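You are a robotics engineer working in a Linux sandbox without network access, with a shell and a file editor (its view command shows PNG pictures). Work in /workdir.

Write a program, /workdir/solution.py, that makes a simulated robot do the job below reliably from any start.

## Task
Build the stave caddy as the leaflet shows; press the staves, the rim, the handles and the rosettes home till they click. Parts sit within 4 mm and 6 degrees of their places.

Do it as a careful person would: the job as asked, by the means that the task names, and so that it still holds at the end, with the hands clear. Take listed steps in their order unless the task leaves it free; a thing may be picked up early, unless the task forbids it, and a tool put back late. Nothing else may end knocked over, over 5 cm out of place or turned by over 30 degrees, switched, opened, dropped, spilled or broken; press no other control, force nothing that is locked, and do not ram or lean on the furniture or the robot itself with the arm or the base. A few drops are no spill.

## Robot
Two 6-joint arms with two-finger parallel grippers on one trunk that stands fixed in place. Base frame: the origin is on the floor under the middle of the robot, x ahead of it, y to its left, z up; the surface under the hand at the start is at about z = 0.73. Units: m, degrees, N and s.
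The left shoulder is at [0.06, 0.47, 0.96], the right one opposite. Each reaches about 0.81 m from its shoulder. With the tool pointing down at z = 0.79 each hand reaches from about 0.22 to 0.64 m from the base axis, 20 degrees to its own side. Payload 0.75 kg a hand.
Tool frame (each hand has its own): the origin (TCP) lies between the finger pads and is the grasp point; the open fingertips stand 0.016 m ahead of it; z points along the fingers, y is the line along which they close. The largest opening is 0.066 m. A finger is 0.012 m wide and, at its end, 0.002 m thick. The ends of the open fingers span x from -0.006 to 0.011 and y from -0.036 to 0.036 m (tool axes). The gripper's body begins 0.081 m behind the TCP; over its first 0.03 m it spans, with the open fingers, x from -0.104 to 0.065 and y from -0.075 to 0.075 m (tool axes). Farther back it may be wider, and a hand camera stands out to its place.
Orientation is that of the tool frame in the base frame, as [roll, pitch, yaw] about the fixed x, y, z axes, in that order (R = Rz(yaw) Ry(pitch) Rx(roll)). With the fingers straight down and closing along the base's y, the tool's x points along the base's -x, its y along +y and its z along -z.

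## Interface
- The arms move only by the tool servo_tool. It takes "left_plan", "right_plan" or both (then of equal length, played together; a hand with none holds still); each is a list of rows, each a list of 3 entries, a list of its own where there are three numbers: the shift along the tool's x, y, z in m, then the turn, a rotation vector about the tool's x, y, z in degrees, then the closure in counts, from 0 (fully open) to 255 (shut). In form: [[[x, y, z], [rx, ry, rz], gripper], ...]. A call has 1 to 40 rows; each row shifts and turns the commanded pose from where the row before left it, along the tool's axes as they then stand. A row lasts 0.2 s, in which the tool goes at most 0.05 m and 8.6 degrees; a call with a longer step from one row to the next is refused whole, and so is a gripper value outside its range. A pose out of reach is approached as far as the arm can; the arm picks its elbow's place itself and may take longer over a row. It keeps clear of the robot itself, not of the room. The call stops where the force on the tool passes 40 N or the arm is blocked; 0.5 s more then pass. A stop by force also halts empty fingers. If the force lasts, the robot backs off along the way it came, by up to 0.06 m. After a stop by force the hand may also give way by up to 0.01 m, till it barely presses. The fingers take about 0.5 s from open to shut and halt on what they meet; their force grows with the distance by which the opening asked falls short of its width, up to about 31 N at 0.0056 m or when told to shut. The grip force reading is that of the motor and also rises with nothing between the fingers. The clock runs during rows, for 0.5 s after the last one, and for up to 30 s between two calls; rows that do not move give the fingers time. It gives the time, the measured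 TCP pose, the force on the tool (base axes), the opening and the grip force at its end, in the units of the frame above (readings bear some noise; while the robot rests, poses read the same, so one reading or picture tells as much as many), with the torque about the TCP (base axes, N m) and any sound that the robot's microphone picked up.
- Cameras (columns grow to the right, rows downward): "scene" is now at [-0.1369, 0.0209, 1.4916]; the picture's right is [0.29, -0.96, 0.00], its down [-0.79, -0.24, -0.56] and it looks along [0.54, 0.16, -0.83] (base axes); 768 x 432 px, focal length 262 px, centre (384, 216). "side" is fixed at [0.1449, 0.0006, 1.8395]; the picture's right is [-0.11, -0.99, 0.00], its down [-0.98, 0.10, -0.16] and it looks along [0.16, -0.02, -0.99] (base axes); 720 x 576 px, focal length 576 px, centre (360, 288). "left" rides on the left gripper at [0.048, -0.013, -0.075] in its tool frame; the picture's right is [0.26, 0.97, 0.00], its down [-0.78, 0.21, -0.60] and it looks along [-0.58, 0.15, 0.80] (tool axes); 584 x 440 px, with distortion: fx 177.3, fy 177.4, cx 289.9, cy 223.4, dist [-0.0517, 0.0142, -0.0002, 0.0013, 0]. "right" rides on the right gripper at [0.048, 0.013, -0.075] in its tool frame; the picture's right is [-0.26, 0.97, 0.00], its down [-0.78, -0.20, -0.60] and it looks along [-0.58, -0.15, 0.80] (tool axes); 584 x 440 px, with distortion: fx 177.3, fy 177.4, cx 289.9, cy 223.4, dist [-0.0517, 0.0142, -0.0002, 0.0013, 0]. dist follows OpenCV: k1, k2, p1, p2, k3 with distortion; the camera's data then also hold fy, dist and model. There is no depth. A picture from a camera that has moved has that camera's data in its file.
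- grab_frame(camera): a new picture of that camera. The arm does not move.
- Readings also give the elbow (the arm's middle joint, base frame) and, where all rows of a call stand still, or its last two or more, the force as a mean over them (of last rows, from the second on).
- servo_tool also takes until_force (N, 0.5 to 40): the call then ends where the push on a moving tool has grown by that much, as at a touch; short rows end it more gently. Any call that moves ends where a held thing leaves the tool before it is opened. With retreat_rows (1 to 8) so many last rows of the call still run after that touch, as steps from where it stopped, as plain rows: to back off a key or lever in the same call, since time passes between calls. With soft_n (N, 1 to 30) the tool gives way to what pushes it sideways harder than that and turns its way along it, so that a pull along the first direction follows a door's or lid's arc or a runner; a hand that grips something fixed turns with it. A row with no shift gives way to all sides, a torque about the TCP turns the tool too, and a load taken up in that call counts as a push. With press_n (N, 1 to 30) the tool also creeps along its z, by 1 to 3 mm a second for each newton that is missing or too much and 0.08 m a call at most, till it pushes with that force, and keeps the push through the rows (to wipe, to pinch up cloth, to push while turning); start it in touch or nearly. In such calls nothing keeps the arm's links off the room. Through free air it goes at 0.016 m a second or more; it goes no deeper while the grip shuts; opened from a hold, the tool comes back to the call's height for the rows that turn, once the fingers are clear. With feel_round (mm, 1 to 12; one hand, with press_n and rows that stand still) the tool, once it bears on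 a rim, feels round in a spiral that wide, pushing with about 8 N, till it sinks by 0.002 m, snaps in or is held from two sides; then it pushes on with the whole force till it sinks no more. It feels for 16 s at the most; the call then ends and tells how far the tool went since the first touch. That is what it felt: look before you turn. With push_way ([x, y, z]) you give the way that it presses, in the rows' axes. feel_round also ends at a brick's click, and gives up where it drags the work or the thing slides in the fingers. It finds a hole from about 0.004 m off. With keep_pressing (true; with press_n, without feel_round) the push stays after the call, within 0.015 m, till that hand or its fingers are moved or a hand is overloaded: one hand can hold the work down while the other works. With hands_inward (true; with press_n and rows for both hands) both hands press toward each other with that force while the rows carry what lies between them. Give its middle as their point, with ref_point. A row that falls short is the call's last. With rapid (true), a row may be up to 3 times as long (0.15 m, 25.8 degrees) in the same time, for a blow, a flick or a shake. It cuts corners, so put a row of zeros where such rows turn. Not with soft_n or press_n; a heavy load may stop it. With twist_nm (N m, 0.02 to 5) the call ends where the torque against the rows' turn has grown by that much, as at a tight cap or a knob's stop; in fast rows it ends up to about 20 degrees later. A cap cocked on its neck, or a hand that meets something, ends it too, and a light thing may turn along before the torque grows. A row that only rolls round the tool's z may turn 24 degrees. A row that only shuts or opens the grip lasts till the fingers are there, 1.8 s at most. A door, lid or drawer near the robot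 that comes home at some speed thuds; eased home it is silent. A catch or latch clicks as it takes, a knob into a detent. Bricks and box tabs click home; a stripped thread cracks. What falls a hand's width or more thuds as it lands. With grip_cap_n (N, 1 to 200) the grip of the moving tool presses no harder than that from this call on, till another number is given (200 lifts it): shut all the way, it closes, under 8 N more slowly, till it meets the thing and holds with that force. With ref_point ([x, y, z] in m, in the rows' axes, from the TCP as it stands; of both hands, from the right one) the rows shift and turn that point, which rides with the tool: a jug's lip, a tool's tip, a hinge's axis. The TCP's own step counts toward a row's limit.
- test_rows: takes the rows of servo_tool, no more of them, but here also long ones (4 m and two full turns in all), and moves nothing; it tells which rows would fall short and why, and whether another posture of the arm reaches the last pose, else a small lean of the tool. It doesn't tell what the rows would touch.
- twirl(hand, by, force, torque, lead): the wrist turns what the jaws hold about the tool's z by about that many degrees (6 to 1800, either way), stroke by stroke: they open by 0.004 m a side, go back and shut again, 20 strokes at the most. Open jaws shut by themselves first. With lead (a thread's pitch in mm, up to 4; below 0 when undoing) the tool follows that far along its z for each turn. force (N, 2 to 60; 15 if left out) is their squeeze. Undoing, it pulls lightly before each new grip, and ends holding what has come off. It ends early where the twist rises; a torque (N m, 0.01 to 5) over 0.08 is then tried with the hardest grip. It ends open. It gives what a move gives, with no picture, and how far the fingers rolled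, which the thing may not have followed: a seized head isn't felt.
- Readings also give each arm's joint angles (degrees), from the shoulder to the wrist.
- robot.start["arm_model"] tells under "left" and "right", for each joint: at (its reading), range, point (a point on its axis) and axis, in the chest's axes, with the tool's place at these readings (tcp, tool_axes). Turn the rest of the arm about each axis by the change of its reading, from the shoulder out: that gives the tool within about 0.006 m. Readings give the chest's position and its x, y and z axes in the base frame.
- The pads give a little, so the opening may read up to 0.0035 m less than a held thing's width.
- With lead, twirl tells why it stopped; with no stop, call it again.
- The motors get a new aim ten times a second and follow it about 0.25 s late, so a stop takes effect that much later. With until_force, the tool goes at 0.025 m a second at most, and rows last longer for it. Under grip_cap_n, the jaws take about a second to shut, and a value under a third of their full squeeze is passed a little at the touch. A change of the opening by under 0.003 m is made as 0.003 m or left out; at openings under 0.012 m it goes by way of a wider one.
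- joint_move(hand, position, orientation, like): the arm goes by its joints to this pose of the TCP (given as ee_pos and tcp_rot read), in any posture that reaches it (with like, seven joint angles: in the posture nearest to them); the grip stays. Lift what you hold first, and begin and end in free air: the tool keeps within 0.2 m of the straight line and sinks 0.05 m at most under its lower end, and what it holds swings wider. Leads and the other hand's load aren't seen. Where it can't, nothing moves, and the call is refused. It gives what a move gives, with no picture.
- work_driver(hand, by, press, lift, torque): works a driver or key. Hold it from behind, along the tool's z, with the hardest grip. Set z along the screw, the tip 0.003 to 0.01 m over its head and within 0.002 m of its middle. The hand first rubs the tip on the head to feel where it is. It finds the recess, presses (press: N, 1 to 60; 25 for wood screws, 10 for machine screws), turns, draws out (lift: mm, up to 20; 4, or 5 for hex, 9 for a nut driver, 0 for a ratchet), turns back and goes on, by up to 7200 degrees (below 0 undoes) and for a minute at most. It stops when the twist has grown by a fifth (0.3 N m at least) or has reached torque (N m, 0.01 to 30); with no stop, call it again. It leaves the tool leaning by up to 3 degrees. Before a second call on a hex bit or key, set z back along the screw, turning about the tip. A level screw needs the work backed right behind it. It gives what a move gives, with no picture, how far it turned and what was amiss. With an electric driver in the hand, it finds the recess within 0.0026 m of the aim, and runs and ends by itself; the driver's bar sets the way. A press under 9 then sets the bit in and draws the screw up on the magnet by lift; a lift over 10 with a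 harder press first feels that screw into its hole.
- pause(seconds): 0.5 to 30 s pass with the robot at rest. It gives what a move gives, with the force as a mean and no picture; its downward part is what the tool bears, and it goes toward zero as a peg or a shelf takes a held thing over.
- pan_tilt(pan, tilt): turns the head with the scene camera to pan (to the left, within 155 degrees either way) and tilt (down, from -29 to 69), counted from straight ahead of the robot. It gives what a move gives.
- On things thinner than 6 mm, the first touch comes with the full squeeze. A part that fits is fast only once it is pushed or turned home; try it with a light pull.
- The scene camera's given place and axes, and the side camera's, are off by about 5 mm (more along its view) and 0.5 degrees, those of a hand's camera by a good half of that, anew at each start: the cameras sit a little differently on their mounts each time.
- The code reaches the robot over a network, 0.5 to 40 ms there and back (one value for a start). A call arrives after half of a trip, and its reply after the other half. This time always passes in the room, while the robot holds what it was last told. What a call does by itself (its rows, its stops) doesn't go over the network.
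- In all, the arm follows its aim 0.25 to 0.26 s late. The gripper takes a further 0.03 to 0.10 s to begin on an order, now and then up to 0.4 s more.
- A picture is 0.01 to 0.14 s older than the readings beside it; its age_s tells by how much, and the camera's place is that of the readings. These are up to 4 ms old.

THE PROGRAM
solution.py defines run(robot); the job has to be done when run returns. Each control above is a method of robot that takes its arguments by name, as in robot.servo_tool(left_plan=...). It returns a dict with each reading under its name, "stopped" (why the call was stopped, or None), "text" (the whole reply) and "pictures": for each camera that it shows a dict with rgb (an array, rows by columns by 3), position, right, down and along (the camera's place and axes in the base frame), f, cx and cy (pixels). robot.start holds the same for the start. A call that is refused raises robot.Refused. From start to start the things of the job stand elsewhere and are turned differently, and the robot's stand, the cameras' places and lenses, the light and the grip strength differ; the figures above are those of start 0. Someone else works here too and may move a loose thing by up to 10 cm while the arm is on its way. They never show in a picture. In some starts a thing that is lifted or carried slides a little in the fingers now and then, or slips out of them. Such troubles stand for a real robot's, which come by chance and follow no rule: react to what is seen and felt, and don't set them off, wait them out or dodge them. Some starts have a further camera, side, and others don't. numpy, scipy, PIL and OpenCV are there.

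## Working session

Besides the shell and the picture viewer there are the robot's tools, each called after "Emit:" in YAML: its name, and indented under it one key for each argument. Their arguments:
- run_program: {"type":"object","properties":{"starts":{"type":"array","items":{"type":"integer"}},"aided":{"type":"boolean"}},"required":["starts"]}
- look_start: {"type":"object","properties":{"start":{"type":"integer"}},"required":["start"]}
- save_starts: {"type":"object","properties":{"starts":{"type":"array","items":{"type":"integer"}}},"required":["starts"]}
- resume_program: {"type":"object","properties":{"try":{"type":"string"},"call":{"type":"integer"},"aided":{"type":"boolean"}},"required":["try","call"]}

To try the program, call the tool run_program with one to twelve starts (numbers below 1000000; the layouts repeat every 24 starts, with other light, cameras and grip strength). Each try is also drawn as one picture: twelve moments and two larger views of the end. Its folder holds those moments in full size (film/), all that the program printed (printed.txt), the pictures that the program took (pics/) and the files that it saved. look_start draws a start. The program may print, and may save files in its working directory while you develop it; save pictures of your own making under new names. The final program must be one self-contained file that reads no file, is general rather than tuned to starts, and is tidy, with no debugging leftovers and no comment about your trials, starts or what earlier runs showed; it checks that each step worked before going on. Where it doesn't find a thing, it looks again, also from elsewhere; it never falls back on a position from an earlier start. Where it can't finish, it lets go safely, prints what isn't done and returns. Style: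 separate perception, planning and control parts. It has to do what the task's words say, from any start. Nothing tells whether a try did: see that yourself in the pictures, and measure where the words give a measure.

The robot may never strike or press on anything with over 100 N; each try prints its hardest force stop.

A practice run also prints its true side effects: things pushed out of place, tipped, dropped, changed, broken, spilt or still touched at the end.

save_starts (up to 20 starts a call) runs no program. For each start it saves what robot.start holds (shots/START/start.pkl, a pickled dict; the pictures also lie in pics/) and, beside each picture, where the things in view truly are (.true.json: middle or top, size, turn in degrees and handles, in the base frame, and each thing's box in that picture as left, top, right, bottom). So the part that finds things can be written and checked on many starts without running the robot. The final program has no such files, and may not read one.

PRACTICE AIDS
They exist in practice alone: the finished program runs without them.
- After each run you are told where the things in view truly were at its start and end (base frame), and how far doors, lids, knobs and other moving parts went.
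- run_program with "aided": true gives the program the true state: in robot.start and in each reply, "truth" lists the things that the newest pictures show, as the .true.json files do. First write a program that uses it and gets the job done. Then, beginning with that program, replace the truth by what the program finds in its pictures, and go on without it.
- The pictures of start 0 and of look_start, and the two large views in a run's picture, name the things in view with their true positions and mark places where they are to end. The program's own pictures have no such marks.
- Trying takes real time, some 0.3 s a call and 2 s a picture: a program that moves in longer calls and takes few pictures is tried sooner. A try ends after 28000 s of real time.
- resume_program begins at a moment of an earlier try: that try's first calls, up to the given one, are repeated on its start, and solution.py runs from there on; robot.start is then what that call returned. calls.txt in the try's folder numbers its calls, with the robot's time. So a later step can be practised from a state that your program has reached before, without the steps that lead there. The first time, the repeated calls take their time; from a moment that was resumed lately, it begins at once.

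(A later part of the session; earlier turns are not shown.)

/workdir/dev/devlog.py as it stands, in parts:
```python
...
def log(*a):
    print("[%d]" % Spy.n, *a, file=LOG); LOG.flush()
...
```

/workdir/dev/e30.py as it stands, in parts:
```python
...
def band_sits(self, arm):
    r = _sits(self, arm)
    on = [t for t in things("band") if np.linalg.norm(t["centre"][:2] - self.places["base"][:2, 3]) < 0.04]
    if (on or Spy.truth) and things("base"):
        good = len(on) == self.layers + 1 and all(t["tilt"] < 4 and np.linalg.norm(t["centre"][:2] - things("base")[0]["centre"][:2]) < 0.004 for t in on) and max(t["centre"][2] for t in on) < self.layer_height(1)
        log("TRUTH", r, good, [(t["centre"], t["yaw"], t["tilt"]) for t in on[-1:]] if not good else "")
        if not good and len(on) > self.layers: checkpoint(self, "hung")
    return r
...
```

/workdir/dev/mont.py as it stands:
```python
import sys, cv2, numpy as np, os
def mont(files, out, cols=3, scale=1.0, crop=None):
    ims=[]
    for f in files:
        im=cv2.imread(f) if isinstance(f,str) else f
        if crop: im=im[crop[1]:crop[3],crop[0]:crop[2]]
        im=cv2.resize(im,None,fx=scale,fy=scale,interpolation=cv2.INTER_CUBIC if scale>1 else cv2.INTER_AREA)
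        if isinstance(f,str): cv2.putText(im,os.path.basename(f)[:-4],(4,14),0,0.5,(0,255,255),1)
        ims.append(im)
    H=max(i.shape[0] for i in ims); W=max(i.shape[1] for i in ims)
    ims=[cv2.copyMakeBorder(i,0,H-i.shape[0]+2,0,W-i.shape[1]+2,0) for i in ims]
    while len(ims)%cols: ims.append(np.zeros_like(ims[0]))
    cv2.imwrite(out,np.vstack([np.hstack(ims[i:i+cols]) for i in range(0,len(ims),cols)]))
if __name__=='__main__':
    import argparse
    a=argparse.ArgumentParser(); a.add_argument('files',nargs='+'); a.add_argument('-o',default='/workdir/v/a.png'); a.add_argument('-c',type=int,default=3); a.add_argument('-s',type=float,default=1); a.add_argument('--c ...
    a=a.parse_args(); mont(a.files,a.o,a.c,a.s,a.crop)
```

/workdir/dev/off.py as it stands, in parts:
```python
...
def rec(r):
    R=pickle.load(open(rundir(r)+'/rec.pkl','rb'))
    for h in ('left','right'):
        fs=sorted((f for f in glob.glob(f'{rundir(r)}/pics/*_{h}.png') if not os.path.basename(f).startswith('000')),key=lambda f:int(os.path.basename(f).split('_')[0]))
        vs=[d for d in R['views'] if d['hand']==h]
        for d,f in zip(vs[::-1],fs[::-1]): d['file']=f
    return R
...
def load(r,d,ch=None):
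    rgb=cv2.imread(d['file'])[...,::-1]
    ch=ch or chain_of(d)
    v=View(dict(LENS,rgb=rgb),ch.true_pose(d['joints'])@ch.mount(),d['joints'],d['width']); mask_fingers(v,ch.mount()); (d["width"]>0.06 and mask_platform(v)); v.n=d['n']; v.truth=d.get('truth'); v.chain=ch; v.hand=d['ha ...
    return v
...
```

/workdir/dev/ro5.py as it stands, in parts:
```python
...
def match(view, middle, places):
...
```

Emit:
run_program:
  starts: [84,85,86,87,88,89,90,91,92,93,94,95]
  aided: true

```text
start 84: the program ran to its end; ended at 954 s after 524 calls; force stops 0; side effects: none; picture: runs/074_start84/film.png
truly, at the start (base frame, m): drilled caddy base middle [0.509, -0.051, 0.739], turned 96.0 degrees; lining pad middle [0.321, -0.518, 0.745], turned 26.0 degrees; plaited band middle [0.51, 0.147, 0.747], turned -91.0 degrees; plaited band middle [0.352, 0.309, 0.747], turned -91.0 degrees; plaited band middle [0.532, 0.294, 0.747], turned 7.0 degrees; plaited band middle [0.347, 0.116, 0.747], turned 4.0 degrees; wooden stave middle [0.507, -0.28, 0.786], turned -90.0 degrees; wooden stave middle [0.507, -0.33, 0.786], turned -90.0 degrees; wooden stave middle [0.506, -0.38, 0.786], turned -90.0 degrees; wooden stave middle [0.506, -0.43, 0.786], turned -90.0 degrees; wooden stave middle [0.506, -0.48, 0.786], turned -90.0 degrees; wooden stave middle [0.552, -0.28, 0.786], turned -90.0 degrees; wooden stave middle [0.552, -0.33, 0.786], turned -90.0 degrees; wooden stave middle [0.551, -0.38, 0.786], turned -90.0 degrees; wooden stave middle [0.551, -0.43, 0.786], turned -90.0 degrees; wooden stave middle [0.551, -0.48, 0.786], turned -90.0 degrees
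truly, at the end (base frame, m): drilled caddy base middle [0.318, -0.031, 0.739], turned 170.0 degrees; lining pad middle [0.319, -0.031, 0.755], turned -10.0 degrees; plaited band middle [0.317, -0.032, 0.757], turned 170.0 degrees; plaited band middle [0.352, 0.309, 0.747], turned -91.0 degrees; plaited band middle [0.532, 0.294, 0.747], turned 7.0 degrees; plaited band middle [0.346, 0.119, 0.747], turned 3.0 degrees; wooden stave middle [0.36, 0.0, 0.784], turned -50.0 degrees; wooden stave middle [0.374, -0.023, 0.784], turned -28.0 degrees; wooden stave middle [0.325, 0.006, 0.784], turned -48.0 degrees; wooden stave middle [0.289, 0.012, 0.784], turned -45.0 degrees; wooden stave middle [0.368, -0.058, 0.784], turned -35.0 degrees; wooden stave middle [0.268, -0.005, 0.784], turned -40.0 degrees; wooden stave middle [0.347, -0.075, 0.784], turned -32.0 degrees; wooden stave middle [0.262, -0.04, 0.784], turned -38.0 degrees; wooden stave middle [0.312, -0.069, 0.784], turned -62.0 degrees; wooden stave middle [0.276, -0.063, 0.784], turned -7.0 degrees
      ~~~~~~~~~~~~~~~~^~~~~~~~~~~~~~~~~~~~~~~~~~~~~~~~~
TypeError: unsupported operand type(s) for -: 'list' and 'list'

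start 85: the program ran to its end; ended at 870 s after 506 calls; force stops 0; side effects: none; picture: runs/074_start85/film.png
truly, at the start (base frame, m): drilled caddy base middle [0.539, -0.002, 0.739], turned 130.0 degrees; lining pad middle [0.366, -0.417, 0.745], turned -88.0 degrees; plaited band middle [0.55, 0.214, 0.747], turned -91.0 degrees; plaited band middle [0.384, 0.373, 0.747], turned 84.0 degrees; plaited band middle [0.553, 0.374, 0.747], turned -91.0 degrees; plaited band middle [0.414, 0.23, 0.747], turned 4.0 degrees; wooden stave middle [0.554, -0.226, 0.786], turned -88.0 degrees; wooden stave middle [0.556, -0.276, 0.786], turned -88.0 degrees; wooden stave middle [0.558, -0.326, 0.786], turned -88.0 degrees; wooden stave middle [0.56, -0.376, 0.786], turned -88.0 degrees; wooden stave middle [0.561, -0.426, 0.786], turned -88.0 degrees; wooden stave middle [0.599, -0.224, 0.786], turned -88.0 degrees; wooden stave middle [0.601, -0.274, 0.786], turned -88.0 degrees; wooden stave middle [0.603, -0.324, 0.786], turned -88.0 degrees; wooden stave middle [0.604, -0.374, 0.786], turned -88.0 degrees; wooden stave middle [0.606, -0.424, 0.786], turned -88.0 degrees
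truly, at the end (base frame, m): drilled caddy base middle [0.357, -0.025, 0.739], turned 169.0 degrees; lining pad middle [0.357, -0.026, 0.755], turned 168.0 degrees; plaited band middle [0.356, -0.026, 0.757], turned 169.0 degrees; plaited band middle [0.384, 0.373, 0.747], turned 84.0 degrees; plaited band middle [0.554, 0.374, 0.747], turned -91.0 degrees; plaited band middle [0.415, 0.23, 0.747], turned 4.0 degrees; wooden stave middle [0.399, 0.005, 0.784], turned -61.0 degrees; wooden stave middle [0.413, -0.018, 0.784], turned -30.0 degrees; wooden stave middle [0.364, 0.012, 0.784], turned -46.0 degrees; wooden stave middle [0.329, 0.019, 0.784], turned -38.0 degrees; wooden stave middle [0.406, -0.054, 0.784], turned -52.0 degrees; wooden stave middle [0.307, 0.003, 0.784], turned -48.0 degrees; wooden stave middle [0.384, -0.07, 0.784], turned -61.0 degrees; wooden stave middle [0.3, -0.032, 0.784], turned -44.0 degrees; wooden stave middle [0.349, -0.062, 0.784], turned -47.0 degrees; wooden stave middle [0.314, -0.055, 0.784], turned -29.0 degrees
      ~~~~~~~~~~~~~~~~^~~~~~~~~~~~~~~~~~~~~~~~~~~~~~~~~
TypeError: unsupported operand type(s) for -: 'list' and 'list'

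start 86: the program ran to its end; ended at 705 s after 409 calls; force stops 0; side effects: none; picture: runs/074_start86/film.png
truly, at the start (base frame, m): drilled caddy base middle [0.355, -0.015, 0.739], turned -12.0 degrees; lining pad middle [0.27, -0.456, 0.745], turned 74.0 degrees; plaited band middle [0.474, 0.198, 0.747], turned -87.0 degrees; plaited band middle [0.28, 0.354, 0.747], turned -154.0 degrees; plaited band middle [0.466, 0.358, 0.747], turned -87.0 degrees; plaited band middle [0.315, 0.189, 0.747], turned -87.0 degrees; wooden stave middle [0.478, -0.217, 0.786], turned -89.0 degrees; wooden stave middle [0.478, -0.267, 0.786], turned -89.0 degrees; wooden stave middle [0.479, -0.317, 0.786], turned -89.0 degrees; wooden stave middle [0.479, -0.367, 0.786], turned -89.0 degrees; wooden stave middle [0.48, -0.417, 0.786], turned -89.0 degrees; wooden stave middle [0.523, -0.217, 0.786], turned -89.0 degrees; wooden stave middle [0.523, -0.267, 0.786], turned -89.0 degrees; wooden stave middle [0.524, -0.317, 0.786], turned -89.0 degrees; wooden stave middle [0.524, -0.367, 0.786], turned -89.0 degrees; wooden stave middle [0.525, -0.417, 0.786], turned -89.0 degrees
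truly, at the end (base frame, m): drilled caddy base middle [0.308, -0.022, 0.739], turned -13.0 degrees; lining pad middle [0.307, -0.022, 0.755], turned -13.0 degrees; plaited band middle [0.308, -0.023, 0.757], turned -13.0 degrees; plaited band middle [0.279, 0.354, 0.747], turned -154.0 degrees; plaited band middle [0.465, 0.358, 0.747], turned -87.0 degrees; plaited band middle [0.314, 0.189, 0.747], turned -87.0 degrees; wooden stave middle [0.352, 0.007, 0.784], turned -63.0 degrees; wooden stave middle [0.317, 0.015, 0.784], turned -47.0 degrees; wooden stave middle [0.365, -0.017, 0.784], turned -33.0 degrees; wooden stave middle [0.282, 0.023, 0.784], turned -37.0 degrees; wooden stave middle [0.26, 0.008, 0.784], turned -32.0 degrees; wooden stave middle [0.356, -0.052, 0.784], turned -54.0 degrees; wooden stave middle [0.334, -0.067, 0.784], turned -47.0 degrees; wooden stave middle [0.251, -0.027, 0.784], turned -36.0 degrees; wooden stave middle [0.299, -0.059, 0.784], turned -46.0 degrees; wooden stave middle [0.264, -0.051, 0.784], turned -32.0 degrees
      ~~~~~~~~~~~~~~~~^~~~~~~~~~~~~~~~~~~~~~~~~~~~~~~~~
TypeError: unsupported operand type(s) for -: 'list' and 'list'

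start 87: the program ran to its end; ended at 824 s after 485 calls; force stops 0; side effects: none; picture: runs/074_start87/film.png
truly, at the start (base frame, m): drilled caddy base middle [0.549, -0.061, 0.739], turned 159.0 degrees; lining pad middle [0.377, -0.342, 0.745], turned 129.0 degrees; plaited band middle [0.579, 0.132, 0.747], turned -14.0 degrees; plaited band middle [0.41, 0.345, 0.747], turned -90.0 degrees; plaited band middle [0.57, 0.345, 0.747], turned -90.0 degrees; plaited band middle [0.384, 0.176, 0.747], turned 64.0 degrees; wooden stave middle [0.576, -0.225, 0.786], turned -90.0 degrees; wooden stave middle [0.576, -0.275, 0.786], turned -90.0 degrees; wooden stave middle [0.577, -0.325, 0.786], turned -90.0 degrees; wooden stave middle [0.577, -0.375, 0.786], turned -90.0 degrees; wooden stave middle [0.577, -0.425, 0.786], turned -90.0 degrees; wooden stave middle [0.621, -0.224, 0.786], turned -90.0 degrees; wooden stave middle [0.621, -0.274, 0.786], turned -90.0 degrees; wooden stave middle [0.622, -0.324, 0.786], turned -90.0 degrees; wooden stave middle [0.622, -0.374, 0.786], turned -90.0 degrees; wooden stave middle [0.622, -0.424, 0.786], turned -90.0 degrees
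truly, at the end (base frame, m): drilled caddy base middle [0.357, -0.025, 0.739], turned 168.0 degrees; lining pad middle [0.358, -0.025, 0.755], turned 167.0 degrees; plaited band middle [0.357, -0.026, 0.757], turned -13.0 degrees; plaited band middle [0.41, 0.345, 0.747], turned -90.0 degrees; plaited band middle [0.57, 0.345, 0.747], turned -90.0 degrees; plaited band middle [0.384, 0.176, 0.747], turned 64.0 degrees; wooden stave middle [0.401, 0.005, 0.784], turned -56.0 degrees; wooden stave middle [0.414, -0.019, 0.784], turned -31.0 degrees; wooden stave middle [0.365, 0.012, 0.784], turned -45.0 degrees; wooden stave middle [0.33, 0.02, 0.784], turned -38.0 degrees; wooden stave middle [0.406, -0.054, 0.784], turned -48.0 degrees; wooden stave middle [0.308, 0.004, 0.784], turned -38.0 degrees; wooden stave middle [0.384, -0.07, 0.784], turned -59.0 degrees; wooden stave middle [0.301, -0.031, 0.784], turned -45.0 degrees; wooden stave middle [0.349, -0.062, 0.784], turned -47.0 degrees; wooden stave middle [0.314, -0.054, 0.784], turned -23.0 degrees
      ~~~~~~~~~~~~~~~~^~~~~~~~~~~~~~~~~~~~~~~~~~~~~~~~~
TypeError: unsupported operand type(s) for -: 'list' and 'list'

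start 88: the program ran to its end; ended at 780 s after 446 calls; force stops 0; side effects: none; picture: runs/074_start88/film.png
truly, at the start (base frame, m): drilled caddy base middle [0.518, 0.02, 0.739], turned -78.0 degrees; lining pad middle [0.337, -0.392, 0.745], turned -54.0 degrees; plaited band middle [0.504, 0.212, 0.747], turned 81.0 degrees; plaited band middle [0.347, 0.395, 0.747], turned -91.0 degrees; plaited band middle [0.542, 0.393, 0.747], turned -97.0 degrees; plaited band middle [0.342, 0.219, 0.747], turned -53.0 degrees; wooden stave middle [0.525, -0.175, 0.786], turned -90.0 degrees; wooden stave middle [0.525, -0.225, 0.786], turned -90.0 degrees; wooden stave middle [0.525, -0.275, 0.786], turned -90.0 degrees; wooden stave middle [0.525, -0.325, 0.786], turned -90.0 degrees; wooden stave middle [0.525, -0.375, 0.786], turned -90.0 degrees; wooden stave middle [0.57, -0.175, 0.786], turned -90.0 degrees; wooden stave middle [0.57, -0.225, 0.786], turned -90.0 degrees; wooden stave middle [0.57, -0.275, 0.786], turned -90.0 degrees; wooden stave middle [0.57, -0.325, 0.786], turned -90.0 degrees; wooden stave middle [0.57, -0.375, 0.786], turned -90.0 degrees
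truly, at the end (base frame, m): drilled caddy base middle [0.317, -0.027, 0.739], turned -13.0 degrees; lining pad middle [0.316, -0.028, 0.755], turned -13.0 degrees; plaited band middle [0.318, -0.028, 0.757], turned -13.0 degrees; plaited band middle [0.347, 0.395, 0.747], turned -91.0 degrees; plaited band middle [0.542, 0.393, 0.747], turned -97.0 degrees; plaited band middle [0.342, 0.219, 0.747], turned -53.0 degrees; wooden stave middle [0.361, 0.002, 0.784], turned -67.0 degrees; wooden stave middle [0.326, 0.01, 0.784], turned -48.0 degrees; wooden stave middle [0.374, -0.021, 0.784], turned -31.0 degrees; wooden stave middle [0.291, 0.018, 0.784], turned -53.0 degrees; wooden stave middle [0.269, 0.003, 0.784], turned -38.0 degrees; wooden stave middle [0.366, -0.056, 0.784], turned -64.0 degrees; wooden stave middle [0.344, -0.072, 0.784], turned -57.0 degrees; wooden stave middle [0.261, -0.032, 0.784], turned -40.0 degrees; wooden stave middle [0.309, -0.064, 0.784], turned -44.0 degrees; wooden stave middle [0.274, -0.056, 0.784], turned -29.0 degrees
      ~~~~~~~~~~~~~~~~^~~~~~~~~~~~~~~~~~~~~~~~~~~~~~~~~
TypeError: unsupported operand type(s) for -: 'list' and 'list'

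start 89: the program ran to its end; ended at 887 s after 509 calls; force stops 0; side effects: none; picture: runs/074_start89/film.png
truly, at the start (base frame, m): drilled caddy base middle [0.363, -0.095, 0.739], turned 104.0 degrees; lining pad middle [0.232, -0.461, 0.745], turned -91.0 degrees; plaited band middle [0.45, 0.1, 0.747], turned 98.0 degrees; plaited band middle [0.237, 0.321, 0.747], turned -88.0 degrees; plaited band middle [0.42, 0.31, 0.747], turned -89.0 degrees; plaited band middle [0.234, 0.138, 0.747], turned -129.0 degrees; wooden stave middle [0.431, -0.281, 0.786], turned -91.0 degrees; wooden stave middle [0.43, -0.331, 0.786], turned -91.0 degrees; wooden stave middle [0.429, -0.381, 0.786], turned -91.0 degrees; wooden stave middle [0.428, -0.431, 0.786], turned -91.0 degrees; wooden stave middle [0.427, -0.481, 0.786], turned -91.0 degrees; wooden stave middle [0.476, -0.282, 0.786], turned -91.0 degrees; wooden stave middle [0.475, -0.332, 0.786], turned -91.0 degrees; wooden stave middle [0.474, -0.382, 0.786], turned -91.0 degrees; wooden stave middle [0.473, -0.432, 0.786], turned -91.0 degrees; wooden stave middle [0.472, -0.482, 0.786], turned -91.0 degrees
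truly, at the end (base frame, m): drilled caddy base middle [0.305, -0.017, 0.739], turned 170.0 degrees; lining pad middle [0.305, -0.018, 0.755], turned -10.0 degrees; plaited band middle [0.305, -0.017, 0.757], turned -10.0 degrees; plaited band middle [0.239, 0.319, 0.747], turned -88.0 degrees; plaited band middle [0.422, 0.309, 0.747], turned -88.0 degrees; plaited band middle [0.237, 0.136, 0.747], turned -129.0 degrees; wooden stave middle [0.347, 0.013, 0.784], turned -36.0 degrees; wooden stave middle [0.312, 0.02, 0.784], turned -42.0 degrees; wooden stave middle [0.362, -0.009, 0.784], turned -25.0 degrees; wooden stave middle [0.277, 0.026, 0.784], turned -33.0 degrees; wooden stave middle [0.255, 0.01, 0.784], turned -32.0 degrees; wooden stave middle [0.355, -0.045, 0.784], turned -58.0 degrees; wooden stave middle [0.334, -0.061, 0.784], turned -51.0 degrees; wooden stave middle [0.249, -0.025, 0.784], turned -39.0 degrees; wooden stave middle [0.298, -0.055, 0.784], turned -55.0 degrees; wooden stave middle [0.263, -0.048, 0.784], turned -10.0 degrees
      ~~~~~~~~~~~~~~~~^~~~~~~~~~~~~~~~~~~~~~~~~~~~~~~~~
TypeError: unsupported operand type(s) for -: 'list' and 'list'

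start 90: the program ran to its end; ended at 1039 s after 583 calls; force stops 0; side effects: sb stave5 on the floor; picture: runs/074_start90/film.png
truly, at the start (base frame, m): drilled caddy base middle [0.528, 0.03, 0.739], turned 169.0 degrees; lining pad middle [0.392, -0.351, 0.745], turned 95.0 degrees; plaited band middle [0.561, 0.236, 0.747], turned -111.0 degrees; plaited band middle [0.403, 0.482, 0.747], turned -2.0 degrees; plaited band middle [0.574, 0.458, 0.747], turned -91.0 degrees; plaited band middle [0.411, 0.3, 0.747], turned -91.0 degrees; wooden stave middle [0.58, -0.126, 0.786], turned -90.0 degrees; wooden stave middle [0.581, -0.176, 0.786], turned -90.0 degrees; wooden stave middle [0.581, -0.226, 0.786], turned -90.0 degrees; wooden stave middle [0.582, -0.276, 0.786], turned -90.0 degrees; wooden stave middle [0.582, -0.326, 0.786], turned -90.0 degrees; wooden stave middle [0.625, -0.126, 0.786], turned -90.0 degrees; wooden stave middle [0.626, -0.176, 0.786], turned -90.0 degrees; wooden stave middle [0.626, -0.226, 0.786], turned -90.0 degrees; wooden stave middle [0.627, -0.276, 0.786], turned -90.0 degrees; wooden stave middle [0.627, -0.326, 0.786], turned -90.0 degrees
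truly, at the end (base frame, m): drilled caddy base middle [0.357, 0.006, 0.739], turned 165.0 degrees; lining pad middle [0.358, 0.004, 0.755], turned -14.0 degrees; plaited band middle [0.561, 0.236, 0.747], turned -111.0 degrees; plaited band middle [0.403, 0.482, 0.747], turned -2.0 degrees; plaited band middle [0.574, 0.458, 0.747], turned -91.0 degrees; plaited band middle [0.411, 0.3, 0.747], turned -91.0 degrees; wooden stave middle [0.402, 0.034, 0.784], turned -59.0 degrees; wooden stave middle [0.367, 0.043, 0.784], turned -52.0 degrees; wooden stave middle [0.414, 0.01, 0.784], turned -35.0 degrees; wooden stave middle [0.332, 0.052, 0.784], turned -40.0 degrees; wooden stave middle [0.31, 0.037, 0.784], turned -43.0 degrees; wooden stave middle [0.041, -0.202, 0.005], turned 121.0 degrees; wooden stave middle [0.627, -0.175, 0.786], turned -89.0 degrees; wooden stave middle [0.628, -0.225, 0.786], turned -89.0 degrees; wooden stave middle [0.628, -0.275, 0.786], turned -89.0 degrees; wooden stave middle [0.629, -0.325, 0.786], turned -89.0 degrees
Stopped, as it does not come to sit right. Not done: the staves, the bands, the rim, the handles, the rosettes.

start 91: the program ran to its end; ended at 754 s after 437 calls; force stops 0; side effects: none; picture: runs/074_start91/film.png
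truly, at the start (base frame, m): drilled caddy base middle [0.51, 0.013, 0.739], turned 179.0 degrees; lining pad middle [0.395, -0.343, 0.745], turned 82.0 degrees; plaited band middle [0.572, 0.197, 0.747], turned -60.0 degrees; plaited band middle [0.43, 0.415, 0.747], turned 178.0 degrees; plaited band middle [0.659, 0.369, 0.747], turned 156.0 degrees; plaited band middle [0.391, 0.238, 0.747], turned -178.0 degrees; wooden stave middle [0.573, -0.167, 0.786], turned -92.0 degrees; wooden stave middle [0.572, -0.217, 0.786], turned -92.0 degrees; wooden stave middle [0.57, -0.267, 0.786], turned -92.0 degrees; wooden stave middle [0.569, -0.317, 0.786], turned -92.0 degrees; wooden stave middle [0.567, -0.367, 0.786], turned -92.0 degrees; wooden stave middle [0.618, -0.168, 0.786], turned -92.0 degrees; wooden stave middle [0.617, -0.218, 0.786], turned -92.0 degrees; wooden stave middle [0.615, -0.268, 0.786], turned -92.0 degrees; wooden stave middle [0.614, -0.318, 0.786], turned -92.0 degrees; wooden stave middle [0.612, -0.368, 0.786], turned -92.0 degrees
truly, at the end (base frame, m): drilled caddy base middle [0.358, -0.013, 0.739], turned 164.0 degrees; lining pad middle [0.359, -0.013, 0.755], turned -17.0 degrees; plaited band middle [0.359, -0.015, 0.757], turned 164.0 degrees; plaited band middle [0.43, 0.415, 0.747], turned 178.0 degrees; plaited band middle [0.659, 0.369, 0.747], turned 156.0 degrees; plaited band middle [0.391, 0.238, 0.747], turned -178.0 degrees; wooden stave middle [0.404, 0.013, 0.784], turned -77.0 degrees; wooden stave middle [0.369, 0.023, 0.784], turned -46.0 degrees; wooden stave middle [0.415, -0.011, 0.784], turned -28.0 degrees; wooden stave middle [0.335, 0.033, 0.784], turned -38.0 degrees; wooden stave middle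 [0.312, 0.019, 0.784], turned -40.0 degrees; wooden stave middle [0.405, -0.046, 0.784], turned -65.0 degrees; wooden stave middle [0.382, -0.06, 0.784], turned -58.0 degrees; wooden stave middle [0.302, -0.015, 0.784], turned -41.0 degrees; wooden stave middle [0.348, -0.05, 0.784], turned -45.0 degrees; wooden stave middle [0.313, -0.04, 0.784], turned -30.0 degrees
      ~~~~~~~~~~~~~~~~^~~~~~~~~~~~~~~~~~~~~~~~~~~~~~~~~
TypeError: unsupported operand type(s) for -: 'list' and 'list'

start 92: the program ran to its end; ended at 905 s after 501 calls; force stops 0; side effects: none; picture: runs/074_start92/film.png
truly, at the start (base frame, m): drilled caddy base middle [0.425, -0.079, 0.739], turned 14.0 degrees; lining pad middle [0.33, -0.513, 0.745], turned 177.0 degrees; plaited band middle [0.529, 0.128, 0.747], turned -91.0 degrees; plaited band middle [0.362, 0.285, 0.747], turned 157.0 degrees; plaited band middle [0.558, 0.271, 0.747], turned 173.0 degrees; plaited band middle [0.369, 0.13, 0.747], turned -91.0 degrees; wooden stave middle [0.514, -0.26, 0.786], turned -87.0 degrees; wooden stave middle [0.517, -0.31, 0.786], turned -87.0 degrees; wooden stave middle [0.52, -0.36, 0.786], turned -87.0 degrees; wooden stave middle [0.523, -0.41, 0.786], turned -87.0 degrees; wooden stave middle [0.525, -0.46, 0.786], turned -87.0 degrees; wooden stave middle [0.559, -0.258, 0.786], turned -87.0 degrees; wooden stave middle [0.562, -0.308, 0.786], turned -87.0 degrees; wooden stave middle [0.565, -0.358, 0.786], turned -87.0 degrees; wooden stave middle [0.568, -0.408, 0.786], turned -87.0 degrees; wooden stave middle [0.57, -0.458, 0.786], turned -87.0 degrees
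truly, at the end (base frame, m): drilled caddy base middle [0.303, -0.026, 0.739], turned -11.0 degrees; lining pad middle [0.303, -0.026, 0.755], turned 169.0 degrees; plaited band middle [0.304, -0.026, 0.757], turned 170.0 degrees; plaited band middle [0.36, 0.286, 0.747], turned 157.0 degrees; plaited band middle [0.556, 0.271, 0.747], turned 172.0 degrees; plaited band middle [0.365, 0.131, 0.747], turned -91.0 degrees; wooden stave middle [0.345, 0.005, 0.784], turned -46.0 degrees; wooden stave middle [0.359, -0.018, 0.784], turned -22.0 degrees; wooden stave middle [0.31, 0.012, 0.784], turned -44.0 degrees; wooden stave middle [0.275, 0.018, 0.784], turned -37.0 degrees; wooden stave middle [0.353, -0.053, 0.784], turned -29.0 degrees; wooden stave middle [0.253, 0.002, 0.784], turned -40.0 degrees; wooden stave middle [0.331, -0.07, 0.784], turned -51.0 degrees; wooden stave middle [0.247, -0.034, 0.784], turned -36.0 degrees; wooden stave middle [0.296, -0.063, 0.784], turned -39.0 degrees; wooden stave middle [0.261, -0.057, 0.784], turned -14.0 degrees
      ~~~~~~~~~~~~~~~~^~~~~~~~~~~~~~~~~~~~~~~~~~~~~~~~~
TypeError: unsupported operand type(s) for -: 'list' and 'list'

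start 93: the program ran to its end; ended at 1949 s after 1075 calls; force stops 0; side effects: none; picture: runs/074_start93/film.png
truly, at the start (base frame, m): drilled caddy base middle [0.544, -0.046, 0.739], turned -64.0 degrees; lining pad middle [0.399, -0.43, 0.745], turned 2.0 degrees; plaited band middle [0.569, 0.152, 0.747], turned 76.0 degrees; plaited band middle [0.404, 0.354, 0.747], turned -89.0 degrees; plaited band middle [0.592, 0.325, 0.747], turned -154.0 degrees; plaited band middle [0.389, 0.193, 0.747], turned -12.0 degrees; wooden stave middle [0.585, -0.236, 0.786], turned -93.0 degrees; wooden stave middle [0.583, -0.286, 0.786], turned -93.0 degrees; wooden stave middle [0.58, -0.336, 0.786], turned -93.0 degrees; wooden stave middle [0.578, -0.386, 0.786], turned -93.0 degrees; wooden stave middle [0.575, -0.436, 0.786], turned -93.0 degrees; wooden stave middle [0.63, -0.238, 0.786], turned -93.0 degrees; wooden stave middle [0.628, -0.288, 0.786], turned -93.0 degrees; wooden stave middle [0.625, -0.338, 0.786], turned -93.0 degrees; wooden stave middle [0.623, -0.388, 0.786], turned -93.0 degrees; wooden stave middle [0.62, -0.438, 0.786], turned -93.0 degrees
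truly, at the end (base frame, m): drilled caddy base middle [0.364, -0.032, 0.739], turned -7.0 degrees; lining pad middle [0.365, -0.033, 0.755], turned -7.0 degrees; plaited band middle [0.569, 0.152, 0.747], turned 76.0 degrees; plaited band middle [0.404, 0.354, 0.747], turned -89.0 degrees; plaited band middle [0.592, 0.325, 0.747], turned -154.0 degrees; plaited band middle [0.389, 0.193, 0.747], turned -12.0 degrees; wooden stave middle [0.405, 0.001, 0.784], turned -49.0 degrees; wooden stave middle [0.42, -0.021, 0.784], turned -23.0 degrees; wooden stave middle [0.369, 0.006, 0.784], turned -45.0 degrees; wooden stave middle [0.333, 0.011, 0.784], turned -40.0 degrees; wooden stave middle [0.415, -0.056, 0.784], turned -54.0 degrees; wooden stave middle [0.313, -0.007, 0.784], turned -51.0 degrees; wooden stave middle [0.397, -0.078, 0.785], turned -23.0 degrees; wooden stave middle [0.625, -0.339, 0.786], turned -93.0 degrees; wooden stave middle [0.623, -0.389, 0.786], turned -93.0 degrees; wooden stave middle [0.62, -0.439, 0.786], turned -93.0 degrees
Stopped, as it does not come to sit right. Not done: the staves, the bands, the rim, the handles, the rosettes.

start 94: the program ran to its end; ended at 788 s after 461 calls; force stops 0; side effects: none; picture: runs/074_start94/film.png
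truly, at the start (base frame, m): drilled caddy base middle [0.416, -0.033, 0.739], turned 59.0 degrees; lining pad middle [0.351, -0.434, 0.745], turned -87.0 degrees; plaited band middle [0.505, 0.14, 0.747], turned -85.0 degrees; plaited band middle [0.352, 0.34, 0.747], turned -88.0 degrees; plaited band middle [0.512, 0.345, 0.747], turned -88.0 degrees; plaited band middle [0.342, 0.145, 0.747], turned 20.0 degrees; wooden stave middle [0.525, -0.225, 0.786], turned -90.0 degrees; wooden stave middle [0.525, -0.275, 0.786], turned -90.0 degrees; wooden stave middle [0.525, -0.325, 0.786], turned -90.0 degrees; wooden stave middle [0.525, -0.375, 0.786], turned -90.0 degrees; wooden stave middle [0.525, -0.425, 0.786], turned -90.0 degrees; wooden stave middle [0.57, -0.225, 0.786], turned -90.0 degrees; wooden stave middle [0.57, -0.275, 0.786], turned -90.0 degrees; wooden stave middle [0.57, -0.325, 0.786], turned -90.0 degrees; wooden stave middle [0.57, -0.375, 0.786], turned -90.0 degrees; wooden stave middle [0.57, -0.425, 0.786], turned -90.0 degrees
truly, at the end (base frame, m): drilled caddy base middle [0.301, -0.028, 0.739], turned -9.0 degrees; lining pad middle [0.301, -0.03, 0.755], turned 171.0 degrees; plaited band middle [0.302, -0.029, 0.757], turned 171.0 degrees; plaited band middle [0.352, 0.339, 0.747], turned -88.0 degrees; plaited band middle [0.512, 0.345, 0.747], turned -88.0 degrees; plaited band middle [0.342, 0.145, 0.747], turned 20.0 degrees; wooden stave middle [0.343, 0.005, 0.784], turned -56.0 degrees; wooden stave middle [0.357, -0.018, 0.784], turned -29.0 degrees; wooden stave middle [0.307, 0.01, 0.784], turned -38.0 degrees; wooden stave middle [0.271, 0.015, 0.784], turned -36.0 degrees; wooden stave middle [0.352, -0.054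, 0.784], turned -51.0 degrees; wooden stave middle [0.251, -0.002, 0.784], turned -41.0 degrees; wooden stave middle [0.331, -0.071, 0.784], turned -50.0 degrees; wooden stave middle [0.245, -0.037, 0.784], turned -33.0 degrees; wooden stave middle [0.296, -0.065, 0.784], turned -59.0 degrees; wooden stave middle [0.26, -0.06, 0.784], turned -22.0 degrees
      ~~~~~~~~~~~~~~~~^~~~~~~~~~~~~~~~~~~~~~~~~~~~~~~~~
TypeError: unsupported operand type(s) for -: 'list' and 'list'

start 95: the program ran to its end; ended at 745 s after 438 calls; force stops 0; side effects: none; picture: runs/074_start95/film.png
truly, at the start (base frame, m): drilled caddy base middle [0.563, -0.002, 0.739], turned 15.0 degrees; lining pad middle [0.449, -0.475, 0.745], turned 132.0 degrees; plaited band middle [0.594, 0.187, 0.747], turned -3.0 degrees; plaited band middle [0.41, 0.345, 0.747], turned -90.0 degrees; plaited band middle [0.641, 0.336, 0.747], turned -2.0 degrees; plaited band middle [0.41, 0.185, 0.747], turned -90.0 degrees; wooden stave middle [0.555, -0.235, 0.786], turned -82.0 degrees; wooden stave middle [0.562, -0.284, 0.786], turned -82.0 degrees; wooden stave middle [0.568, -0.334, 0.786], turned -82.0 degrees; wooden stave middle [0.575, -0.383, 0.786], turned -82.0 degrees; wooden stave middle [0.582, -0.433, 0.786], turned -82.0 degrees; wooden stave middle [0.6, -0.229, 0.786], turned -82.0 degrees; wooden stave middle [0.606, -0.278, 0.786], turned -82.0 degrees; wooden stave middle [0.613, -0.328, 0.786], turned -82.0 degrees; wooden stave middle [0.62, -0.377, 0.786], turned -82.0 degrees; wooden stave middle [0.626, -0.427, 0.786], turned -82.0 degrees
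truly, at the end (base frame, m): drilled caddy base middle [0.355, -0.016, 0.739], turned -1.0 degrees; lining pad middle [0.355, -0.018, 0.755], turned 179.0 degrees; plaited band middle [0.355, -0.018, 0.757], turned -1.0 degrees; plaited band middle [0.41, 0.345, 0.747], turned -90.0 degrees; plaited band middle [0.641, 0.336, 0.747], turned -2.0 degrees; plaited band middle [0.41, 0.185, 0.747], turned -90.0 degrees; wooden stave middle [0.392, 0.021, 0.784], turned -53.0 degrees; wooden stave middle [0.409, 0.001, 0.784], turned -21.0 degrees; wooden stave middle [0.356, 0.022, 0.784], turned -44.0 degrees; wooden stave middle [0.409, -0.035, 0.784], turned -41.0 degrees; wooden stave middle [0.32, 0.022, 0.784], turned -26.0 degrees; wooden stave middle [0.301, 0.003, 0.784], turned -46.0 degrees; wooden stave middle [0.39, -0.055, 0.784], turned -49.0 degrees; wooden stave middle [0.354, -0.054, 0.784], turned -27.0 degrees; wooden stave middle [0.301, -0.033, 0.784], turned -32.0 degrees; wooden stave middle [0.318, -0.054, 0.784], turned 20.0 degrees
      ~~~~~~~~~~~~~~~~^~~~~~~~~~~~~~~~~~~~~~~~~~~~~~~~~
TypeError: unsupported operand type(s) for -: 'list' and 'list'
```

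```bash
cd /workdir/dev; sed -i 's/np.linalg.norm(t\["centre"\]\[:2\] - things("base")\[0\]\["centre"\]\[:2\])/np.linalg.norm(np.subtract(t["centre"], things("base")[0]["centre"])[:2])/' e30.py; grep -n "subtract" e30.py | cut -c1-80; L=/workdir/runs/074_start93/log.txt; n=$(grep -n "checkpoint stave" $L | tail -1 | cut -d: -f1); tail -n +$n $L | grep -v "caddy \[" | cut -c1-190 | head -60
```

```text
6:        good = len(on) == self.layers + 1 and all(t["tilt"] < 4 and np.linalg.
[387] checkpoint stave
[387] stave 6 hole 1 1.0 15.0
[389] racked [-0.92 -1.07  0.03] 0.761 0.635
[394] reached [-0.05 -1.18  0.6 ]
[395] closed 0.007
[400] held [-2.77 -3.75  0.64] 2.67 0.333
[400] TROUBLE the stave is not to be seen in the fingers
[402] checkpoint trouble
[406] held [-3.52 -3.89  0.56] 4.975 0.404
[412] land [-0.06  0.45  4.63] [ 0.23  1.01 -1.36]
[414] press 2 [ 6.  -1.1 -0.2 -3.5  8.1] [ 9.5 -0.6  0.1 -3.6 12.4] 0
[415] try -0.4 0 [-0.06  0.45  4.63] [ 0.23  1.01 -1.36] [-0.93  0.12 -3.46] [ 0.7  0.4 -1.5]
[416] TROUBLE it has missed its hole
[418] checkpoint trouble
[422] held [ 0.73  0.34 -0.12] 1.002 0.519
[425] land [0.69 0.43 4.46] [ 0.85  0.21 -2.37]
[431] press 4 [  6.   -2.1  -2.1 -14.1   6.1] [ 16.5   1.2   0.9 -15.7  17.7] 0
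[432] try -0.4 0 [0.69 0.43 4.46] [ 0.85  0.21 -2.37] [  0.99   0.59 -14.36] [ 0.3 -0.6  1.3]
[438] in hole? [0.94 2.2  0.97] 0.369 0.505
[447] press 1 [  6.    0.4  -0.7 -14.6  -1.3] [  6.    0.4  -0.7 -14.6  -1.3] 0
[449] tapped False 0 1
[453] in hole? [-12.64   9.94  -0.36] 0.401 0.48
[460] press 1 [  6.   -2.9  -1.2 -18.6  -0.2] [  6.   -2.9  -1.2 -18.6  -0.2] 0
[462] tapped False 0 2
[462] stave 6 hole 1 1.0 15.0
[465] racked [-0.05 -0.13  0.01] 0.73 0.013
[465] checkpoint seek
[481] lying? [ 394.36 -189.12  755.81] 0.173 [ 387.28 -191.06  759.06] 170.771 10.152 0.058 4
[521] lying? [ 594.69 -291.97  760.01] 0.188 [ 594.7  -290.01  762.11] 80.767 1.164 0.146 4
[545] lying? [ 649.43 -409.23  747.68] 0.199 [ 644.98 -414.68  756.39] 83.943 11.966 0.101 4
[545] TRUTH lying [([0.397, -0.078, 0.785], -23.0, 6)] offset [ 0.01 -0.01]
[545] TROUBLE the stave that has left the rack is not to be seen
[548] checkpoint trouble
[548] stave 6 hole 1 1.0 15.0
[550] racked [0.27 0.12 0.01] 0.755 0.025
[550] checkpoint seek
[590] lying? [406.09 128.6  754.99] 0.176 [381.7  133.88 759.22] 168.484 5.011 0.043 4
[606] lying? [ 595.16 -292.67  760.29] 0.182 [ 594.45 -290.38  762.19] 81.63 1.569 0.149 4
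[630] lying? [ 649.36 -411.86  749.17] 0.202 [ 647.31 -410.99  745.27] 83.838 6.505 0.117 4
[630] TRUTH lying [([0.397, -0.078, 0.785], -23.0, 6)] offset [ 0.01 -0.01]
[630] TROUBLE the stave that has left the rack is not to be seen
[633] checkpoint trouble
[633] stave 6 hole 1 1.0 15.0
[635] racked [-0.08  0.03  0.01] 0.723 0.03
[635] checkpoint seek
[659] RESYNC right [-0.    0.31  0.01 -0.12  0.19 -0.06 -0.03 -0.07 -0.32  0.06  0.2   0.35]
[685] lying? [ 594.69 -291.94  760.  ] 0.192 [ 594.62 -290.35  761.48] 81.785 2.537 0.144 4
[709] lying? [ 649.31 -412.01  749.06] 0.214 [ 647.82 -410.72  745.08] 83.373 6.809 0.119 4
[709] TRUTH lying [([0.397, -0.078, 0.785], -23.0, 6)] offset [ 0.01 -0.01]
[709] TROUBLE the stave that has left the rack is not to be seen
[712] checkpoint trouble
[712] stave 6 hole 1 1.0 15.0
[714] racked [0.01 0.06 0.02] 0.698 0.029
[714] checkpoint seek
[762] lying? [ 594.5  -292.18  760.69] 0.184 [ 594.45 -290.19  762.  ] 81.605 2.376 0.142 4
[786] lying? [ 650.6  -411.87  743.99] 0.208 [ 650.03 -411.78  735.45] 91.551 14.233 0.143 4
[786] TRUTH lying [([0.397, -0.078, 0.785], -23.0, 6)] offset [ 0.01 -0.01]
[786] TROUBLE the stave that has left the rack is not to be seen
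[789] checkpoint trouble
[789] stave 6 hole 1 1.0 15.0
```

```bash
cd /workdir/dev; L=/workdir/runs/074_start90/log.txt; n=$(grep -n "checkpoint stave" $L | tail -1 | cut -d: -f1); tail -n +$n $L | cut -c1-190 | head -30
```

```text
[294] checkpoint stave
[294] stave 5 hole 5 0.8 35.0
[296] racked [5.8  3.39 0.  ] 0.46 0.447
[300] reached [1.65 0.6  0.03]
[301] closed 0.005
[304] caddy [3.48 0.39 0.  ] 0.265 [0.9] [0.   1.   0.87 0.95 0.   0.75 0.86 0.92 0.   0.92]
[306] held [-1.76 -4.06  0.8 ] 4.945 0.391
[306] caddy [-0.01  0.42  0.55] 0.133 [0.85] [0.   1.   0.   0.67 0.   1.   0.79 0.73 1.   0.89]
[310] land [-0.08 -0.57  4.37] [-0.75 -0.6  -3.52]
[313] press 2 [ 6.  -0.7 -1.  -4.5  8.5] [ 9.5 -2.  -1.2 -5.  11.6] 0
[314] try -0.4 0 [-0.08 -0.57  4.37] [-0.75 -0.6  -3.52] [-2.46 -1.48 -5.12] [0.9 0.  0.1]
[315] TROUBLE it has missed its hole
[317] checkpoint trouble
[319] caddy [-0.34 -0.64 -0.  ] -0.141 [0.95] [0.   1.   0.91 0.9  0.   1.   0.86 1.   0.   0.98]
[321] held [-1.74 -1.12  0.77] 3.321 0.309
[321] TROUBLE the stave is not to be seen in the fingers
[323] checkpoint trouble
[325] caddy [-0.15 -0.41 -0.  ] -0.015 [0.94] [0.   1.   0.   0.92 0.   1.   0.9  0.92 0.   0.9 ]
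[327] held [-1.68 -1.54  0.36] 5.819 0.386
[327] caddy [0.08 0.77 0.01] 0.063 [0.96] [0.   1.   0.   0.93 0.   1.   0.93 0.98 1.   0.88]
[333] land [-0.6   0.15  4.19] [ 2.05 -1.44 -3.7 ]
[338]    >> stopped in row 5 (right hand): the held thing left the tool; the commanded pose is now the measured one
[338] TROUBLE the right arm was stopped: stopped in row 5 (right hand): the held thing left the tool; the commanded pose is now the measured one
[339]    >> heard: thud
[341] checkpoint trouble
[341] RESYNC right [-0.02 -0.15 -0.07 -0.1  -0.08 -0.02  0.03  0.06 -0.05 -0.06 -0.21 -0.09]
[345] caddy [-2.1  -4.08 -0.01] -0.24 [0.87] [1.   1.   0.7  0.85 1.   1.   0.67 0.73 1.   0.84]
[347] caddy [-0.25  1.83 -0.01] -0.085 [0.93] [1.   1.   0.8  0.86 1.   1.   0.84 0.91 1.   0.92]
[347] in hole? [-10.59  11.32  -0.26] 0.185 1.0
[355] press 1 [  6.   -1.   -2.5 -27.3   0.7] [  6.   -1.   -2.5 -27.3   0.7] 0
```

```bash
cd /workdir/dev; cat views.py; ./py views.py 074_start90 296 304 306 321; grep -E "racked|closed" /workdir/runs/074_start90/log.txt | head -14 | cut -c1-80
```

```text
# usage: views.py RUN [n ...|-k] [c=3] [s=0.9]
from off import *
import sys
r=sys.argv[1]; opt=dict(a.split('=') for a in sys.argv[2:] if '=' in a); ns=[int(a) for a in sys.argv[2:] if '=' not in a]
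V=rec(r)['views']
V=V[ns[0]:] if ns and ns[0]<0 else [d for d in V if not ns or d['n'] in ns]
ims=[]
for d in V:
    im=cv2.imread(d['file'])[:int(opt.get('h',345))].copy(); cv2.putText(im,'%d %s'%(d['n'],d['hand'][0]),(4,14),0,0.5,(0,255,255),1); ims.append(im)
mont(ims,'/workdir/v/a.png',int(opt.get('c',3)),float(opt.get('s',0.9)))
[124] racked [ 4.24  2.86 -1.47] 0.636 0.741
[128] closed 0.007
[152] racked [-0.88 -0.93 -0.01] 0.634 0.399
[157] closed 0.008
[184] racked [-0.84 -0.53 -0.01] 0.639 0.531
[190] closed 0.008
[212] racked [-1.37 -0.72 -0.01] 0.714 0.683
[217] closed 0.008
[238] racked [-0.59 -0.77 -0.02] 0.799 0.401
[241] closed 0.008
[296] racked [5.8  3.39 0.  ] 0.46 0.447
[301] closed 0.005
[375] racked [ 4.08 -0.82  0.  ] 0.422 0.278
[436] racked [-0.45 -0.19 -0.  ] 0.295 0.299
```

View /workdir/v/a.png

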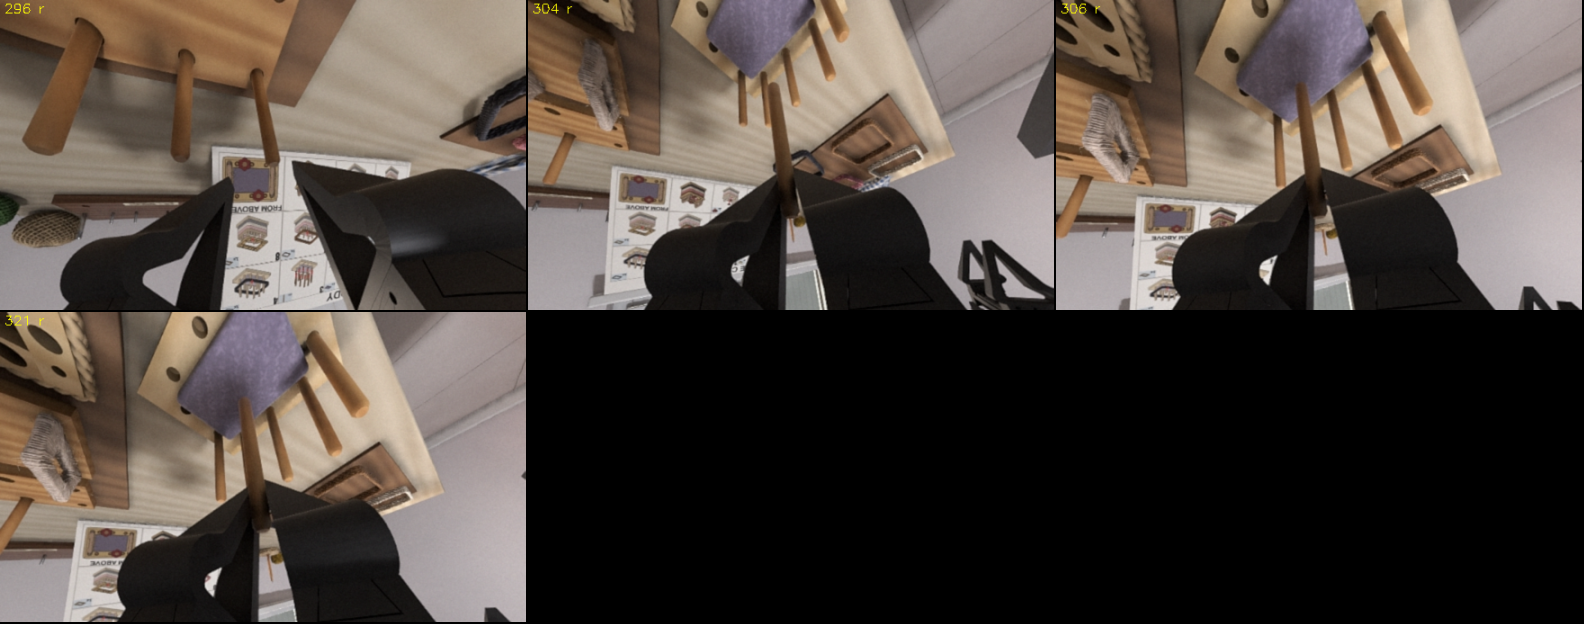

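```bash
cd /workdir/dev; ./py views.py 074_start93 389 398 400 406 422 436 438 451 453; ./py - <<'EOF'
from off import *
import re
rows=[]
for d in sorted(glob.glob('/workdir/runs/0[67][14]_*')):
    if d.split('/')[-1][:3] not in('064','071','074'): continue
    R=pickle.load(open(d+'/rec.pkl','rb')); calls={c[0]:c[3] for c in R['calls']}
    cur=None; first=True
    for l in open(d+'/log.txt'):
        f=lambda s:[float(x) for x in re.findall(r'-?\d+\.?\d*',s)]
        if re.match(r'\[\d+\] stave \d',l): v=f(l); cur=dict(r=d[-11:],n=int(v[0]),slot=int(v[1]),lean=v[4])
        elif cur and '] racked' in l: v=f(l); cur.update(shift=np.hypot(*v[1:3]),back=v[4],each=v[5])
        elif cur and '] closed' in l and 'w' not in cur: cur['w']=calls[int(f(l)[0])]['right_width']*1000
        elif cur and '] held [' in l and 'held' not in cur: v=f(l); cur.update(held=np.array(v[1:4]),hb=v[5]); rows.append(cur)
print(len(rows))
for k in('shift','back','w','hb'): print(k,np.percentile([r[k] for r in rows if k in r and (k!='shift' or r['slot'])],[0,1,5,25,50,75,95,99,100]))
print(np.percentile([r['held'] for r in rows],[0,1,5,50,95,99,100],axis=0).T)
for r in rows:
    if 'w' in r and (r['w']<7 or r['hb']<0.55 or abs(r['held'][1])>2 or (r['shift']>2.6 and r['slot']) or r['back']<0.5): print(r['r'],r['n'],r['slot'],r['lean'],'shift %.1f back %.2f w %.1f'%(r['shift'],r['back'],r['w']),r['held'],r['hb'])
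EOF
```

```text
317
shift [0.03 0.04 0.09 0.21 0.32 0.47 1.22 1.66 6.72]
back [0.46 0.56 0.64 0.77 0.85 0.91 0.97 0.98 0.98]
w [5.  7.2 7.3 7.4 7.5 7.6 7.6 7.7 7.7]
hb [0.28 0.37 0.44 0.69 0.77 0.83 0.89 0.92 0.96]
[[-4.33 -3.7  -2.89 -1.45 -0.25  0.23  1.31]
 [-4.43 -4.04 -3.32 -0.17  0.33  0.61  0.94]
 [-0.7  -0.06  0.06  0.38  0.73  0.97  1.46]]
064_start60 145 2 15.0 shift 0.4 back 0.72 w 7.4 [-1.83 -0.2   0.47] 0.522
064_start60 166 3 15.0 shift 0.3 back 0.84 w 7.4 [-2.15  0.07  0.55] 0.529
064_start60 361 9 15.0 shift 0.6 back 0.94 w 7.4 [-2.37  0.39  0.58] 0.464
071_start70 118 0 15.0 shift 2.5 back 0.77 w 7.6 [-2.88 -3.52  0.45] 0.455
071_start70 161 1 20.0 shift 0.7 back 0.81 w 7.6 [-3.24 -3.74  0.78] 0.535
071_start70 202 2 15.0 shift 1.6 back 0.81 w 7.6 [-0.71 -3.87  0.13] 0.476
071_start70 225 3 15.0 shift 0.9 back 0.89 w 7.6 [-0.65 -4.14 -0.06] 0.385
071_start70 254 4 15.0 shift 0.6 back 0.87 w 7.2 [-1.8  -4.23  0.39] 0.516
071_start70 277 5 15.0 shift 2.4 back 0.82 w 7.6 [-2.49 -3.87  0.32] 0.384
071_start70 298 6 15.0 shift 0.7 back 0.89 w 7.6 [-2.75 -3.92  0.49] 0.366
071_start70 359 7 15.0 shift 1.0 back 0.90 w 7.6 [-3.34 -3.72  0.67] 0.486
071_start70 387 8 15.0 shift 1.0 back 0.93 w 7.6 [-1.8  -3.83  0.15] 0.382
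071_start70 412 9 15.0 shift 1.6 back 0.96 w 7.2 [-1.16 -3.3   0.21] 0.445
071_start73 159 0 15.0 shift 6.7 back 0.48 w 7.6 [-2.2  -0.52  0.55] 0.723
071_start73 290 3 15.0 shift 0.5 back 0.73 w 7.6 [-1.62  0.18  0.41] 0.534
074_start89 267 3 15.0 shift 0.3 back 0.67 w 7.3 [-1.62 -0.26  0.41] 0.54
074_start90 122 0 20.0 shift 5.1 back 0.64 w 7.1 [-1.25 -3.86  0.38] 0.408
074_start90 150 1 15.0 shift 1.3 back 0.63 w 7.6 [-2.95 -3.24  0.62] 0.326
074_start90 182 2 15.0 shift 1.0 back 0.64 w 7.6 [-1.84 -3.24  0.43] 0.392
074_start90 210 3 15.0 shift 1.5 back 0.71 w 7.6 [-1.94 -3.26  0.44] 0.388
074_start90 236 4 15.0 shift 1.0 back 0.80 w 7.6 [-2.15 -3.1   0.49] 0.367
074_start90 294 5 35.0 shift 6.7 back 0.46 w 5.0 [-1.76 -4.06  0.8 ] 0.391
074_start93 145 0 15.0 shift 1.8 back 0.57 w 7.5 [-2.73 -3.38  0.55] 0.436
074_start93 194 1 15.0 shift 0.4 back 0.67 w 7.5 [-3.23 -3.17  0.81] 0.46
074_start93 252 2 15.0 shift 0.5 back 0.70 w 7.5 [-3.44 -3.49  0.61] 0.397
074_start93 276 3 15.0 shift 0.6 back 0.68 w 7.5 [-1.88 -3.26  0.23] 0.279
074_start93 332 4 15.0 shift 0.4 back 0.68 w 7.5 [-1.09 -3.85  0.1 ] 0.444
074_start93 362 5 20.0 shift 1.6 back 0.58 w 7.5 [-4.33 -4.43  1.42] 0.413
074_start93 387 6 15.0 shift 1.4 back 0.76 w 7.5 [-2.77 -3.75  0.64] 0.333
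```

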